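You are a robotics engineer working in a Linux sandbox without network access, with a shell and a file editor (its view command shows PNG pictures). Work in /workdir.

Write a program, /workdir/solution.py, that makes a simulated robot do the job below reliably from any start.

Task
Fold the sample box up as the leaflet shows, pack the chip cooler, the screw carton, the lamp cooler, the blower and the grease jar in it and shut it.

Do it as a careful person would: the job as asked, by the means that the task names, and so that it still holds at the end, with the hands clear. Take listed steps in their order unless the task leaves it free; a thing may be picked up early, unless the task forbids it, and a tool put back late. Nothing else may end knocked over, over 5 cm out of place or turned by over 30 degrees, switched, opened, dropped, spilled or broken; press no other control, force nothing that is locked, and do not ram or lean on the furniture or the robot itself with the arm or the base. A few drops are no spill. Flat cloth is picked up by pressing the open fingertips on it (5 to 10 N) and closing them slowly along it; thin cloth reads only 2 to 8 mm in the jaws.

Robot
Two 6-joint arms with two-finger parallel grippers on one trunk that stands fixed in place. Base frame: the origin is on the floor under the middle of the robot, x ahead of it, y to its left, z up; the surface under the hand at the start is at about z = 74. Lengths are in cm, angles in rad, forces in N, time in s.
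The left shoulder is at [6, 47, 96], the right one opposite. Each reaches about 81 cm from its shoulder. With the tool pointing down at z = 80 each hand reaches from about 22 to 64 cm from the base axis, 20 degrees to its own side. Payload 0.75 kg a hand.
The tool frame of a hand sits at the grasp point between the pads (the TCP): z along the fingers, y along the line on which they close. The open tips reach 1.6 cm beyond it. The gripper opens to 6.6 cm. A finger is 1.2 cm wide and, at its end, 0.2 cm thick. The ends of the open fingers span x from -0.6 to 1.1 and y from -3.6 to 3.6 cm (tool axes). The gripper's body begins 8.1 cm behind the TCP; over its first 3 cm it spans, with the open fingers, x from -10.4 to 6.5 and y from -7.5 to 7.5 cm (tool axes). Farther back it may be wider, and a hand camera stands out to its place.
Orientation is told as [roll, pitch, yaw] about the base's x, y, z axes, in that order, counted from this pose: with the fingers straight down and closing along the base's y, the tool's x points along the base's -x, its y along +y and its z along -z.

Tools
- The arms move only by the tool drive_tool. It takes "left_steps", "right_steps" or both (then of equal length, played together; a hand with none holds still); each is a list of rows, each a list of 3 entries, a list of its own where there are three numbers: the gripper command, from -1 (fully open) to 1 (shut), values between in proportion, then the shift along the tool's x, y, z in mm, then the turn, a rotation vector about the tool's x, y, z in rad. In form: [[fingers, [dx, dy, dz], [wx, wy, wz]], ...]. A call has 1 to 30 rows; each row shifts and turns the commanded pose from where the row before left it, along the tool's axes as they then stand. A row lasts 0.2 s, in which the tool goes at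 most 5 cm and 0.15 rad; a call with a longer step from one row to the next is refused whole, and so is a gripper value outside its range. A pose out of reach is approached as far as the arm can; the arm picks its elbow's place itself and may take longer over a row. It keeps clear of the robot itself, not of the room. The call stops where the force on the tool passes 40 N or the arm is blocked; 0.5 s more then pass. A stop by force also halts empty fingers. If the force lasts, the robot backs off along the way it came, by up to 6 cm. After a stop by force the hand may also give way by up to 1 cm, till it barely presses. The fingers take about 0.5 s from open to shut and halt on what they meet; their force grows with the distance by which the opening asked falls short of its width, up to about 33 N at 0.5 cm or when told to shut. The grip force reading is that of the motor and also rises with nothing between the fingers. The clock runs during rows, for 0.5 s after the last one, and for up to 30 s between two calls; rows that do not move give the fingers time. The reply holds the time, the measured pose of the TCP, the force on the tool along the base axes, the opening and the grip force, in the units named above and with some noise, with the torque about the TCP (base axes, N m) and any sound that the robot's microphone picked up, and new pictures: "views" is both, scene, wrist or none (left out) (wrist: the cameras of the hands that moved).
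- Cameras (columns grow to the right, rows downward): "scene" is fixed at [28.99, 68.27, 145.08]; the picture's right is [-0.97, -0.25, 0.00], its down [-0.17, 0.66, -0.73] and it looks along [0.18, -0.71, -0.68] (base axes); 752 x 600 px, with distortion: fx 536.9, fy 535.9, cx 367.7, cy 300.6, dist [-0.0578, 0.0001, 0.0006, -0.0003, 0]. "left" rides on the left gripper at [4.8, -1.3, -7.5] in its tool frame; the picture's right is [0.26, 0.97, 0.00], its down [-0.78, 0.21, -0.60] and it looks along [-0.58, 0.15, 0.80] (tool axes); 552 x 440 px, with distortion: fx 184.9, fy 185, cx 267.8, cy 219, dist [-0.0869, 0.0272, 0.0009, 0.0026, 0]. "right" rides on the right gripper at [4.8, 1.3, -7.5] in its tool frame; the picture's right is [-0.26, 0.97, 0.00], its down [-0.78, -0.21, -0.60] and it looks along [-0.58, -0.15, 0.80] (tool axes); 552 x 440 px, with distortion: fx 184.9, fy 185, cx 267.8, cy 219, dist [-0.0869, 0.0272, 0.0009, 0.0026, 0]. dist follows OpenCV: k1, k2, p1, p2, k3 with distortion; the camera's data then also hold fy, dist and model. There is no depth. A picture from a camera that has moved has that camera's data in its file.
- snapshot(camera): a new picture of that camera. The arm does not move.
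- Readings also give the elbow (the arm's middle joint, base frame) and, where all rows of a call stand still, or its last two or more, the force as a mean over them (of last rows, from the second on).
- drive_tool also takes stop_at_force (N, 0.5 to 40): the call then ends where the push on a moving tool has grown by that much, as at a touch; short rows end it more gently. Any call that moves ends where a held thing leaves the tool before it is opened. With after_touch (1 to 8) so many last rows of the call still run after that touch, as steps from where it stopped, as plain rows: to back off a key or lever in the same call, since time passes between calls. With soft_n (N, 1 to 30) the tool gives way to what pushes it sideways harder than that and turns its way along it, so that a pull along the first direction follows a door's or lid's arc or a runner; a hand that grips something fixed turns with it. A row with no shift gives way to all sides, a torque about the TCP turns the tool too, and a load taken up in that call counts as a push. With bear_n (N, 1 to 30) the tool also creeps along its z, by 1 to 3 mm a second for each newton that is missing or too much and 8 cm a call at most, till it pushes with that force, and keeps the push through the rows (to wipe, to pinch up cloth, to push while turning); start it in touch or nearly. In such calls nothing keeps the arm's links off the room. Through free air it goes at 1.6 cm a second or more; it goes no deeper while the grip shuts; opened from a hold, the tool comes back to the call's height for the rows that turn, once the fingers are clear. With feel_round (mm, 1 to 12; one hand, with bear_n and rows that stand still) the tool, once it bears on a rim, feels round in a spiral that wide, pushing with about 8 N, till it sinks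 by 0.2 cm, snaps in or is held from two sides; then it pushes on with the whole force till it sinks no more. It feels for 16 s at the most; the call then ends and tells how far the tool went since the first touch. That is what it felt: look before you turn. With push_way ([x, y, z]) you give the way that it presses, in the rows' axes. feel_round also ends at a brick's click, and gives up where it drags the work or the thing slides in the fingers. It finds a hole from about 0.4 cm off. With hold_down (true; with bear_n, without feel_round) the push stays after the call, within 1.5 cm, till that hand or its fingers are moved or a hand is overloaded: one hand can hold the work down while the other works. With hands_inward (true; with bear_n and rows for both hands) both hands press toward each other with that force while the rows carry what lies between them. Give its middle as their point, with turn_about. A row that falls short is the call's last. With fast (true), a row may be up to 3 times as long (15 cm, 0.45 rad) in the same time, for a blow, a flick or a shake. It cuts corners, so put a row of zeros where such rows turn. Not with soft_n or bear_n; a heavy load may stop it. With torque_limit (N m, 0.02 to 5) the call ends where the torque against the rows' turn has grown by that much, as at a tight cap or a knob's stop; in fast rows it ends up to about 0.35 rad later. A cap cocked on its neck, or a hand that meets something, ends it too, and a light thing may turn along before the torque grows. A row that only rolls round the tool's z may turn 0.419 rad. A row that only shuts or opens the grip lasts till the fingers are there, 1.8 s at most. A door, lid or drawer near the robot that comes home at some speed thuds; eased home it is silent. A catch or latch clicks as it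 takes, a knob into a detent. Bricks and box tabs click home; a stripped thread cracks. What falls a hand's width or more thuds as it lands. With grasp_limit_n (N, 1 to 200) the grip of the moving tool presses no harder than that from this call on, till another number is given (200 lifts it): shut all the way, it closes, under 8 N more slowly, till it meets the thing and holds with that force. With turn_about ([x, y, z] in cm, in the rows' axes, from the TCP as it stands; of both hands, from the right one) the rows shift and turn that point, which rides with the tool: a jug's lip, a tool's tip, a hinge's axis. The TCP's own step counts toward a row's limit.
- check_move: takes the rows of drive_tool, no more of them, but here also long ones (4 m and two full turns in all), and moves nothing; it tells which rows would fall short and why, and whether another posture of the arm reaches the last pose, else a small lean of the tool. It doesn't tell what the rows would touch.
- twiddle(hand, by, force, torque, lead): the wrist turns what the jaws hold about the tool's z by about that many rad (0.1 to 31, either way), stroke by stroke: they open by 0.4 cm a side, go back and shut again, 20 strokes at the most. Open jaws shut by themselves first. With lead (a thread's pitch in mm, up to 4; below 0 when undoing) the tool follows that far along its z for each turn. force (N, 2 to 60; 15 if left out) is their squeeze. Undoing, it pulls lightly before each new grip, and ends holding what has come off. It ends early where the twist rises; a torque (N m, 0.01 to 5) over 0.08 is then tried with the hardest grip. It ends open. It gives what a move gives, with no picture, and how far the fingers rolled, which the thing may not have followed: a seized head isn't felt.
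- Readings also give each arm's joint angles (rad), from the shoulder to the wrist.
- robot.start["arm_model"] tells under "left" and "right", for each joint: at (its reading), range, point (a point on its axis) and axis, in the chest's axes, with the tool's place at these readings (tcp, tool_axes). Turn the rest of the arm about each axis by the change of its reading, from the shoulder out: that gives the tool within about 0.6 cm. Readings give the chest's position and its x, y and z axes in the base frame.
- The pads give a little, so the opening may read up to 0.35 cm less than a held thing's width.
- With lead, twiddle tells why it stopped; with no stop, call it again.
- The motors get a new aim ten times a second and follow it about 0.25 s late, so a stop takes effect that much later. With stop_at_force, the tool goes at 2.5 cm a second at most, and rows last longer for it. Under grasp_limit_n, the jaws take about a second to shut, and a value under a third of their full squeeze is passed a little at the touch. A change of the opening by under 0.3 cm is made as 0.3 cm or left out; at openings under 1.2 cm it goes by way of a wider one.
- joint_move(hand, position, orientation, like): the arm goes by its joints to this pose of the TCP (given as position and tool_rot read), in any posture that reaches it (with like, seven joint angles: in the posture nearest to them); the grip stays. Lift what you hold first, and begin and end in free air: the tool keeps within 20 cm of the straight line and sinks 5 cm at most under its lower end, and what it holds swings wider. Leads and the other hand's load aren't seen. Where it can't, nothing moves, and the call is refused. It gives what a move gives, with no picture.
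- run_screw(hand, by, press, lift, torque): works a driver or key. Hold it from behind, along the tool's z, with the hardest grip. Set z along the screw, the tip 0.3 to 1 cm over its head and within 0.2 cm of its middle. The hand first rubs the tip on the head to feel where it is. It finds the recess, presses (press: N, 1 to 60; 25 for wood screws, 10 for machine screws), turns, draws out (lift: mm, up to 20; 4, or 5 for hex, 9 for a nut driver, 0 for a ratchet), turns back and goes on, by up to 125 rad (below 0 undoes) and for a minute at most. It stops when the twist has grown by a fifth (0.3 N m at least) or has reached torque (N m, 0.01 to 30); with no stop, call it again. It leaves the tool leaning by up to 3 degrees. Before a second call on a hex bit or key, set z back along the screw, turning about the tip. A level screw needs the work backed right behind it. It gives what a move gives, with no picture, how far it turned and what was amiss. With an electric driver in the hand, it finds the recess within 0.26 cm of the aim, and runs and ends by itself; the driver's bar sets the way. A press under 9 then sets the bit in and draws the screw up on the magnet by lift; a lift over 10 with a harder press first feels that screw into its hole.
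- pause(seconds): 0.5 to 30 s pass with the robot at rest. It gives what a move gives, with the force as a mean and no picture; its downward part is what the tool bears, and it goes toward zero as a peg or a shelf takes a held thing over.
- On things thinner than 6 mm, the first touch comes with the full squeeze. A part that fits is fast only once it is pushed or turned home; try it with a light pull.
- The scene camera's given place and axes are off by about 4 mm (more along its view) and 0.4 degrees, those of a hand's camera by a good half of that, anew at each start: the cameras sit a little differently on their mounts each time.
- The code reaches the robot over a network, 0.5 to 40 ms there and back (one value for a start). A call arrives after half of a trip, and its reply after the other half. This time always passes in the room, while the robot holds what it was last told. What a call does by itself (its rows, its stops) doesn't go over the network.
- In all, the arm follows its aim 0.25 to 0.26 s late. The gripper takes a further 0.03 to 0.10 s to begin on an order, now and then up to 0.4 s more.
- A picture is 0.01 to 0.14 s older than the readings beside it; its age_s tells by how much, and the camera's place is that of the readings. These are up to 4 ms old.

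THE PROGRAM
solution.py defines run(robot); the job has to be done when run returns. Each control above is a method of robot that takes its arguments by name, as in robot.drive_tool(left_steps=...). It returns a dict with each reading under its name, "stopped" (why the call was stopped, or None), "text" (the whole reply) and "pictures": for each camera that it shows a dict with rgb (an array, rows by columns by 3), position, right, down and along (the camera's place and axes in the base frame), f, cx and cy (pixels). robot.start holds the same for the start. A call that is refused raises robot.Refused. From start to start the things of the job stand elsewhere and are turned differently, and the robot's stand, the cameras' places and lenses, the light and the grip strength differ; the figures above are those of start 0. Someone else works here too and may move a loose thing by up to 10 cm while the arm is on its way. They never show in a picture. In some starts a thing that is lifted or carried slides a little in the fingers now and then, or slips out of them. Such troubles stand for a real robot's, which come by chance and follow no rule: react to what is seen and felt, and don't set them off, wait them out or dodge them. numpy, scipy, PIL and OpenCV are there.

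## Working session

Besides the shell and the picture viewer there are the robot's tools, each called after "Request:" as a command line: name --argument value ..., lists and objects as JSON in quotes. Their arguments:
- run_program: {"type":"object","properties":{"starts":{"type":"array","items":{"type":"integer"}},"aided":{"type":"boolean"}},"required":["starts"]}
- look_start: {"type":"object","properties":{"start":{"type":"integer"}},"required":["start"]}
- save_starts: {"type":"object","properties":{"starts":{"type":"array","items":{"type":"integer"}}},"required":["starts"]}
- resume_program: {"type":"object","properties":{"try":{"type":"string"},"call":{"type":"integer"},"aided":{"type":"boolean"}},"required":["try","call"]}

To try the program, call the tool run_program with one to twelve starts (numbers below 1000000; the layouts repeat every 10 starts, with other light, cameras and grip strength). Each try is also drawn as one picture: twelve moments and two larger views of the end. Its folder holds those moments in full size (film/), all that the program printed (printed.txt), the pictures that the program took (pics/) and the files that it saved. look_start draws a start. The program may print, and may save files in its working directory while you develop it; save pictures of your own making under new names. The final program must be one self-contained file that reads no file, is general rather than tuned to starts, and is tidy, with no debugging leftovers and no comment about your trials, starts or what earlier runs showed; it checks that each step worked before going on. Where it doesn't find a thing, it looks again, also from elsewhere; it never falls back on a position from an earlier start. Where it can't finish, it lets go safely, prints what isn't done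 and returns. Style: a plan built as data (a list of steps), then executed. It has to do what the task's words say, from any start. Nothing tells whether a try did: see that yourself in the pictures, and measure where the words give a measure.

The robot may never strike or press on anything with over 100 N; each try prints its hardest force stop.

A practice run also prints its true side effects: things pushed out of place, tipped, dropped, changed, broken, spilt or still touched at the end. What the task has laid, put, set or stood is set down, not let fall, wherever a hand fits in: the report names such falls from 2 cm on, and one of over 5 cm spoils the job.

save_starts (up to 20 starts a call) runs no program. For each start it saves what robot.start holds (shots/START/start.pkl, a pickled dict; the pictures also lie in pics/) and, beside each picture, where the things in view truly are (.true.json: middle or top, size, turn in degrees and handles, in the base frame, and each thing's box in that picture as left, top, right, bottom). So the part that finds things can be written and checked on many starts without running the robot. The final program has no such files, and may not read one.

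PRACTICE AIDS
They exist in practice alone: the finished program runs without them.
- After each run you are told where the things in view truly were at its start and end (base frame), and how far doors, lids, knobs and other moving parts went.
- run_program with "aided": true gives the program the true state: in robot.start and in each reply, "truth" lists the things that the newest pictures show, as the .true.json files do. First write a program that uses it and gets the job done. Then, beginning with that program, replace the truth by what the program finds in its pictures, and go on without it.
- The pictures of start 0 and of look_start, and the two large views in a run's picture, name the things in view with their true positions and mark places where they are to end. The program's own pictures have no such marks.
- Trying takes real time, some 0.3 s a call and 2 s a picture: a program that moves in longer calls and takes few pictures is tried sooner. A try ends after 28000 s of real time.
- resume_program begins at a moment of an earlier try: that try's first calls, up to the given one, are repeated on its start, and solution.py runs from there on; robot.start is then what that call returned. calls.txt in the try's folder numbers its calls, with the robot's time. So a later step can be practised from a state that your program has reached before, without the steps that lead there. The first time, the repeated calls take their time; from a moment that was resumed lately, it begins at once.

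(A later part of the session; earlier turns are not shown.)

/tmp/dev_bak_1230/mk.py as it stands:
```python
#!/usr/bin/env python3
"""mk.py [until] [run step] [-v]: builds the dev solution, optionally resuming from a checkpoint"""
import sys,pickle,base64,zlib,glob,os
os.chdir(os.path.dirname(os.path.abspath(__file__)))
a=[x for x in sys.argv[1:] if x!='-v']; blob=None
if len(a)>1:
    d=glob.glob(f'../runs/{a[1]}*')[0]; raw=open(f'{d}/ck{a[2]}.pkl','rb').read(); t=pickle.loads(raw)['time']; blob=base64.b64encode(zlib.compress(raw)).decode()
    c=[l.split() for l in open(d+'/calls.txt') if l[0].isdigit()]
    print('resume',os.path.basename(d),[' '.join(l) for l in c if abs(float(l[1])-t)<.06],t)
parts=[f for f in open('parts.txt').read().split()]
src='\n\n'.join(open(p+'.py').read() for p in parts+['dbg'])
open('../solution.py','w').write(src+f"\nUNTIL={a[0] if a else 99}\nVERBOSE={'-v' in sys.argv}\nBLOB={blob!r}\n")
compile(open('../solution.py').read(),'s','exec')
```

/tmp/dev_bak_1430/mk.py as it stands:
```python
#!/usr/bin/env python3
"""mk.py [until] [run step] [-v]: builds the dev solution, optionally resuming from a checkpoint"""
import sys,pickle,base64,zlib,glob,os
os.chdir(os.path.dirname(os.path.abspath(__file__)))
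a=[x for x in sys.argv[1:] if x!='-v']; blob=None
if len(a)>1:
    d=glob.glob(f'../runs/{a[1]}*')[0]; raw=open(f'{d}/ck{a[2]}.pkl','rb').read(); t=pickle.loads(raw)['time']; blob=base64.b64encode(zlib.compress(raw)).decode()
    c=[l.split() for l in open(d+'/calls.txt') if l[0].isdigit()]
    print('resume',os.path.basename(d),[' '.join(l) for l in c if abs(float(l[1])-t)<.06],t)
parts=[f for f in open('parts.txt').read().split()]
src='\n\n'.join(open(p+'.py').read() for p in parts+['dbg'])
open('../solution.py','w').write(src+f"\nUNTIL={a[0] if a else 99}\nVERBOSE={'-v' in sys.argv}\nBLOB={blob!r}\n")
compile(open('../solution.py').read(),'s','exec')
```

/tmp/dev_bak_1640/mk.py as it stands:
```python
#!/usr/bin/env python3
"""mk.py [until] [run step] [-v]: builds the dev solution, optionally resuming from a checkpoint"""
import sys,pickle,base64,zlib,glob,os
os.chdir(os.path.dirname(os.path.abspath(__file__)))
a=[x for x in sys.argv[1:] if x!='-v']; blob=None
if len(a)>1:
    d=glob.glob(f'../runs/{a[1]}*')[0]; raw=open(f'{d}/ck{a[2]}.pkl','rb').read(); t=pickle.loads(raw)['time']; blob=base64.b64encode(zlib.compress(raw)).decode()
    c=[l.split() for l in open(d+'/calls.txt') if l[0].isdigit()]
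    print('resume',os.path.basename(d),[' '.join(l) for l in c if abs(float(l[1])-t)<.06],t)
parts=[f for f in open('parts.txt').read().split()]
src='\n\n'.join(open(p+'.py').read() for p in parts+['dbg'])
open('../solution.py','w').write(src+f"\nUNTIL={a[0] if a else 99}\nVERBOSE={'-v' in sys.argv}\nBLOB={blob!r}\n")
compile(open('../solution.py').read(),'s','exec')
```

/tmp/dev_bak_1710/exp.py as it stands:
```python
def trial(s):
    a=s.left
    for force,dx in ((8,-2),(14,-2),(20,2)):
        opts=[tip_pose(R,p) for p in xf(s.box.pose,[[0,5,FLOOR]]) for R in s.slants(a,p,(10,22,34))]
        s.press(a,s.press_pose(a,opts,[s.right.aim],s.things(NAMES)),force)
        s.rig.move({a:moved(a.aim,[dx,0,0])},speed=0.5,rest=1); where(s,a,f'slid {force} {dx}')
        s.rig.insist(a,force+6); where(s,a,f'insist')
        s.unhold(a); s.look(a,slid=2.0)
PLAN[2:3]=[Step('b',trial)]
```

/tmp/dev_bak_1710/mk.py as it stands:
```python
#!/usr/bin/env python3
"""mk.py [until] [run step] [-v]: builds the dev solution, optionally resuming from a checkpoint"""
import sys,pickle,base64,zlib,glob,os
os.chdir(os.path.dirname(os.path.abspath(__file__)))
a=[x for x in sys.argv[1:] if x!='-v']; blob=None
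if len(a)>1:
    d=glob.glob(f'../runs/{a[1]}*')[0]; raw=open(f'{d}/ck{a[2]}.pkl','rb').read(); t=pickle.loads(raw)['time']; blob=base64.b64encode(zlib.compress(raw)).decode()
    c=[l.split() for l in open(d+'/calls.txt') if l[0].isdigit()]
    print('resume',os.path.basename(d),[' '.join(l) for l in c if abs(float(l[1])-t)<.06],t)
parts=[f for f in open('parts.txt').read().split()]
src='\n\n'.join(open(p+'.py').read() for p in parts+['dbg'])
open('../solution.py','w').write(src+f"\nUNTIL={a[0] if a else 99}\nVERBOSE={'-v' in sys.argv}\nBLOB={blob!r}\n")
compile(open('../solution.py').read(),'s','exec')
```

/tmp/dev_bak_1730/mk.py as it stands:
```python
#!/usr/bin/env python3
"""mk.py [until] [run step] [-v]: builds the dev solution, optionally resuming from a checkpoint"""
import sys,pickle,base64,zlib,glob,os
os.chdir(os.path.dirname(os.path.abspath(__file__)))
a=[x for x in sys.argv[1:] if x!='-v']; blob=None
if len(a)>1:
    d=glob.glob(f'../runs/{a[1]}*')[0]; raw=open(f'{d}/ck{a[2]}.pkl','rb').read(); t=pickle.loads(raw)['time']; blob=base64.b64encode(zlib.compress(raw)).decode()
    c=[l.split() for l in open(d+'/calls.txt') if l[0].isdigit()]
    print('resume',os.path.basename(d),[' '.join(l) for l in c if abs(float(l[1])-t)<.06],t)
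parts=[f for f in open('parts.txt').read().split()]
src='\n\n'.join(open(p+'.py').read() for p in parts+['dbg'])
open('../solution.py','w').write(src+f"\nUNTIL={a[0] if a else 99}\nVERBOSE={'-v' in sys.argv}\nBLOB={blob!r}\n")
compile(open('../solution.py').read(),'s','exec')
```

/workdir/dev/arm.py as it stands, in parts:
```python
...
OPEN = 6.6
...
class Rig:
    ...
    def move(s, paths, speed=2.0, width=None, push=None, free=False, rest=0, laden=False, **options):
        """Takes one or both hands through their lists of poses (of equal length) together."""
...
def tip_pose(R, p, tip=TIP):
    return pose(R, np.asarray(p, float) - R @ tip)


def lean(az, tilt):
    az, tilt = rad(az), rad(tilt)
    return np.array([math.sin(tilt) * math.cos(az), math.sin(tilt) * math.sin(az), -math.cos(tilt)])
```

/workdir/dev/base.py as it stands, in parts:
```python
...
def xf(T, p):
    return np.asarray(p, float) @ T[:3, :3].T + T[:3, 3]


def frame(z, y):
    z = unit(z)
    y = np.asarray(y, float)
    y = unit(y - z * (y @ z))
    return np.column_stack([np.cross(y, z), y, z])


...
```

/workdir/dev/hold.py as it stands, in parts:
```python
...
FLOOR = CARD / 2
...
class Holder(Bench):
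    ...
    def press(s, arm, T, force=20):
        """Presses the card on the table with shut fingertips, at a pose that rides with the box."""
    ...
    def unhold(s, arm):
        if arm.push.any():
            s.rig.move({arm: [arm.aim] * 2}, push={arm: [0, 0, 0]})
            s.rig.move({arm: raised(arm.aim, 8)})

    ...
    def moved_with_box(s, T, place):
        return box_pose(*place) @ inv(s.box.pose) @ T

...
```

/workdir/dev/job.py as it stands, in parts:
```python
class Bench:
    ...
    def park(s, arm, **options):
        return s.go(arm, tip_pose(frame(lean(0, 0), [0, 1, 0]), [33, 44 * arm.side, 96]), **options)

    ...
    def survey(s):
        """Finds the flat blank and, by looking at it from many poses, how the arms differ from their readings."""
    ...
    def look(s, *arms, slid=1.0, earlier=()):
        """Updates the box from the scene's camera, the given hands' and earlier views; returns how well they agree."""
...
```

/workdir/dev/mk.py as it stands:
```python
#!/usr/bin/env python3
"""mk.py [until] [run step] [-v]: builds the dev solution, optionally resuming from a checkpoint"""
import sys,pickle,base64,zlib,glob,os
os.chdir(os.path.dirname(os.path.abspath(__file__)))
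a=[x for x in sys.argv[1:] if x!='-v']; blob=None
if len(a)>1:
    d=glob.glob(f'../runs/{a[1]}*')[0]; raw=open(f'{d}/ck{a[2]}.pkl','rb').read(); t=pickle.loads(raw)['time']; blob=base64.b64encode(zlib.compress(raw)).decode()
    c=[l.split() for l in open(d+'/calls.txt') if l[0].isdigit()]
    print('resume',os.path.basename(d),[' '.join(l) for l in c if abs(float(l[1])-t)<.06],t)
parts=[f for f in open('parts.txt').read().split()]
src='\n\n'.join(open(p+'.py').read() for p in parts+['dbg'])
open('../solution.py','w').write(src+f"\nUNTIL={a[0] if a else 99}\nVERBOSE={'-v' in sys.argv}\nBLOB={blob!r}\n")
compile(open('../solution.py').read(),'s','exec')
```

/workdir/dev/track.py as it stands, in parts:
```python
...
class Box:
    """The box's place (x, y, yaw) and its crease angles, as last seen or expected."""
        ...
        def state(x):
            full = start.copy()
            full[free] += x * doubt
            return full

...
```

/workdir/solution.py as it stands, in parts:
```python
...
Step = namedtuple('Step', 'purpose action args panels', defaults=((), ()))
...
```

View /tmp/m.png

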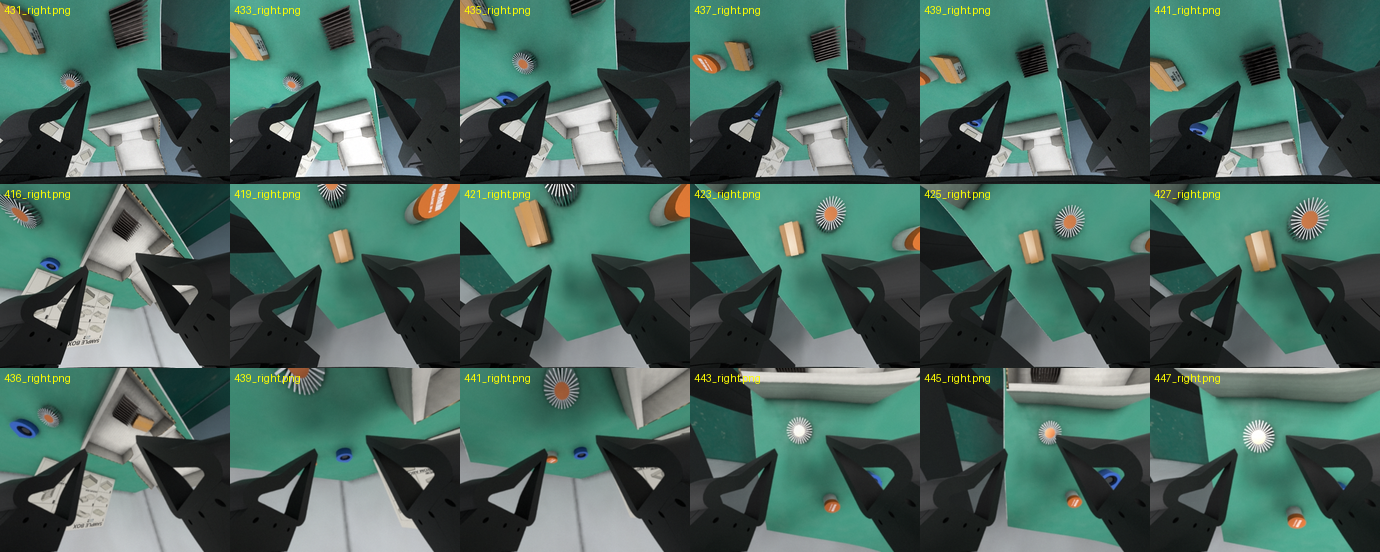

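```bash
cd /workdir/dev; cat exp.py; echo ------; sed -n 40,79p dbg.py | cut -c1-220
```

```text
def peek(s):
    s.park(s.right)
    s.go(s.left, tip_pose(frame(lean(60, 50), lean(150, 90)), [35, 48, 100]), rest=2); s.view('left')
    s.go(s.left, tip_pose(frame(lean(0, 0), lean(126, 90)), [27, 62, 96]), rest=2); s.view('left'); s.view('scene')
PLAN=[Step('x',peek)]
------
    def __getattr__(s,k):
        f=getattr(s.robot,k)
        def call(**kw):
            r=f(**kw)
            if 'truth' in r: s.lasttruth=r; tq(r)
            if r.get('stopped'): note('STOP',k,r['stopped'][:70],np.round(r['left_force']),np.round(r['right_force']))
            odd={a:b for a,b in r.items() if a not in s.start and a not in('stopped','truth','text','pictures','taken','stops so far') and 'mean' not in a and 'allow' not in a and not a.startswith('stopped')}
            if odd: note('ODD',k,str(odd)[:250])
            return r
        return call
def dump(o):
    if isinstance(o,(Arm,Rig,Bench,Box,Chain)): return {'@':type(o).__name__,**{k:dump(v) for k,v in o.__dict__.items() if k not in('robot','last','left','right','arms')}}
    return o
def checkpoint(s,k):
    pickle.dump(dict(step=k,time=s.rig.last['time_s'],bench=dump(s),arms={h:dump(a) for h,a in s.rig.arms.items()},TQ=TQ,TB=TB),open(f'ck{k}.pkl','wb'))
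def load(d):
    if isinstance(d,dict) and '@' in d:
        o=object.__new__(Job if d['@']=='Job' else globals()[d['@']]); o.__dict__.update({k:load(v) for k,v in d.items() if k not in('@','force')}); return o
    return d
def restore(robot,blob):
    c=pickle.loads(zlib.decompress(base64.b64decode(blob))); s=load(c['bench']); g=s.rig
    g.robot,g.last,g.arms=robot,robot.start,{h:load(a) for h,a in c['arms'].items()}
    s.goods=getattr(s,'goods',{}); s.gains=getattr(s,'gains',dict(scene=1.0,left=1.0,right=1.0))
    g.clicks=getattr(g,'clicks',0); s.left,s.right=g.left,g.right=g.arms['left'],g.arms['right']; TQ[:]=c['TQ']; TB[:]=c['TB']
    for a in g.arms.values(): a.update(robot.start); a.finger=0; a.unsure=bool(np.abs(a.push).sum()==0 and (a.width>6 or a.now[2,3]>84))
    return s,c['step']
def run(robot):
    np.set_printoptions(suppress=True,linewidth=200)
    robot=Spy(robot)
    s,k0=restore(robot,BLOB) if BLOB else (Job(robot),0)
    BENCH[:]=[s]; SHOTS.clear(); LINES.clear()
    try:
        for k,step in list(enumerate(PLAN))[k0:UNTIL]:
            note('==',k,step.action.__name__,*step.args[:1]); why=s.carry_out(step)
            if why: print('FAILED',k,why); break
            checkpoint(s,k+1)
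    finally:
        note('END',angles(TQ),'|',*[f"{n[:2]}{np.round(xf(inv(box_pose(*TB)),t['centre']),1)}" for n,t in TG.items()])
        pickle.dump(SHOTS,open('shots.pkl','wb')); open('notes.txt','w').write('\n'.join(LINES)+'\n')
        if VERBOSE: print('\n'.join(LINES[-3:]))
```

```bash
cd /workdir/dev; cat > exp.py <<'EOF'
TARGETS={(41.3,3.5,4):(43.5,3,24),(42,3.9,13):(45,7.5,29),(45.5,3.9,0):(48.5,1.5,18),(47.7,5.3,-3):(49,8.5,4),(43.1,4.1,-23):(40.5,3,-30),
 (41.3,7,-9):(39.5,9,0),(42.6,2.2,-15):(40,0.5,-12),(46,6.7,-11):(42,8.5,-26),(43.2,5.6,6):(42.5,1,19),(44.3,5.5,-1):(47,8,24)}
def rearrange(s):
    s.survey()
    goal=np.array(TARGETS[min(TARGETS,key=lambda k:np.abs(np.array(k)-s.box.state[:3]).sum())],float)
    for arm,y in ((s.left,20),(s.right,-5)):
        s.press(arm,tip_pose(frame(lean(-60*arm.side,25),lean(-60*arm.side+90,90)),xf(s.box.pose,[0,y,FLOOR])),9)
    start=s.box.state[:3].copy()
    s.rig.move({a:[s.moved_with_box(a.aim,start+t*(goal-start)*1.08) for t in (0.33,0.66,1)] for a in (s.left,s.right)},speed=0.8,rest=2)
    for arm in (s.left,s.right): s.unhold(arm); s.park(arm,width=OPEN)
    s.box=Box(goal); s.look(slid=3.0)
    print('blank now at',np.round(s.box.state[:3],1),'for',goal)
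    for a in (s.left,s.right): a.offsets,a.shift,a.mount=np.zeros(6),np.zeros(3),np.eye(4)
    s.box=s.scene=None
PLAN=[Step('x',rearrange)]+PLAN
EOF
echo "$(cat parts.main) exp" > parts.txt; ./mk.py 8; cp parts.main parts.txt
```

```text
(no output)
```

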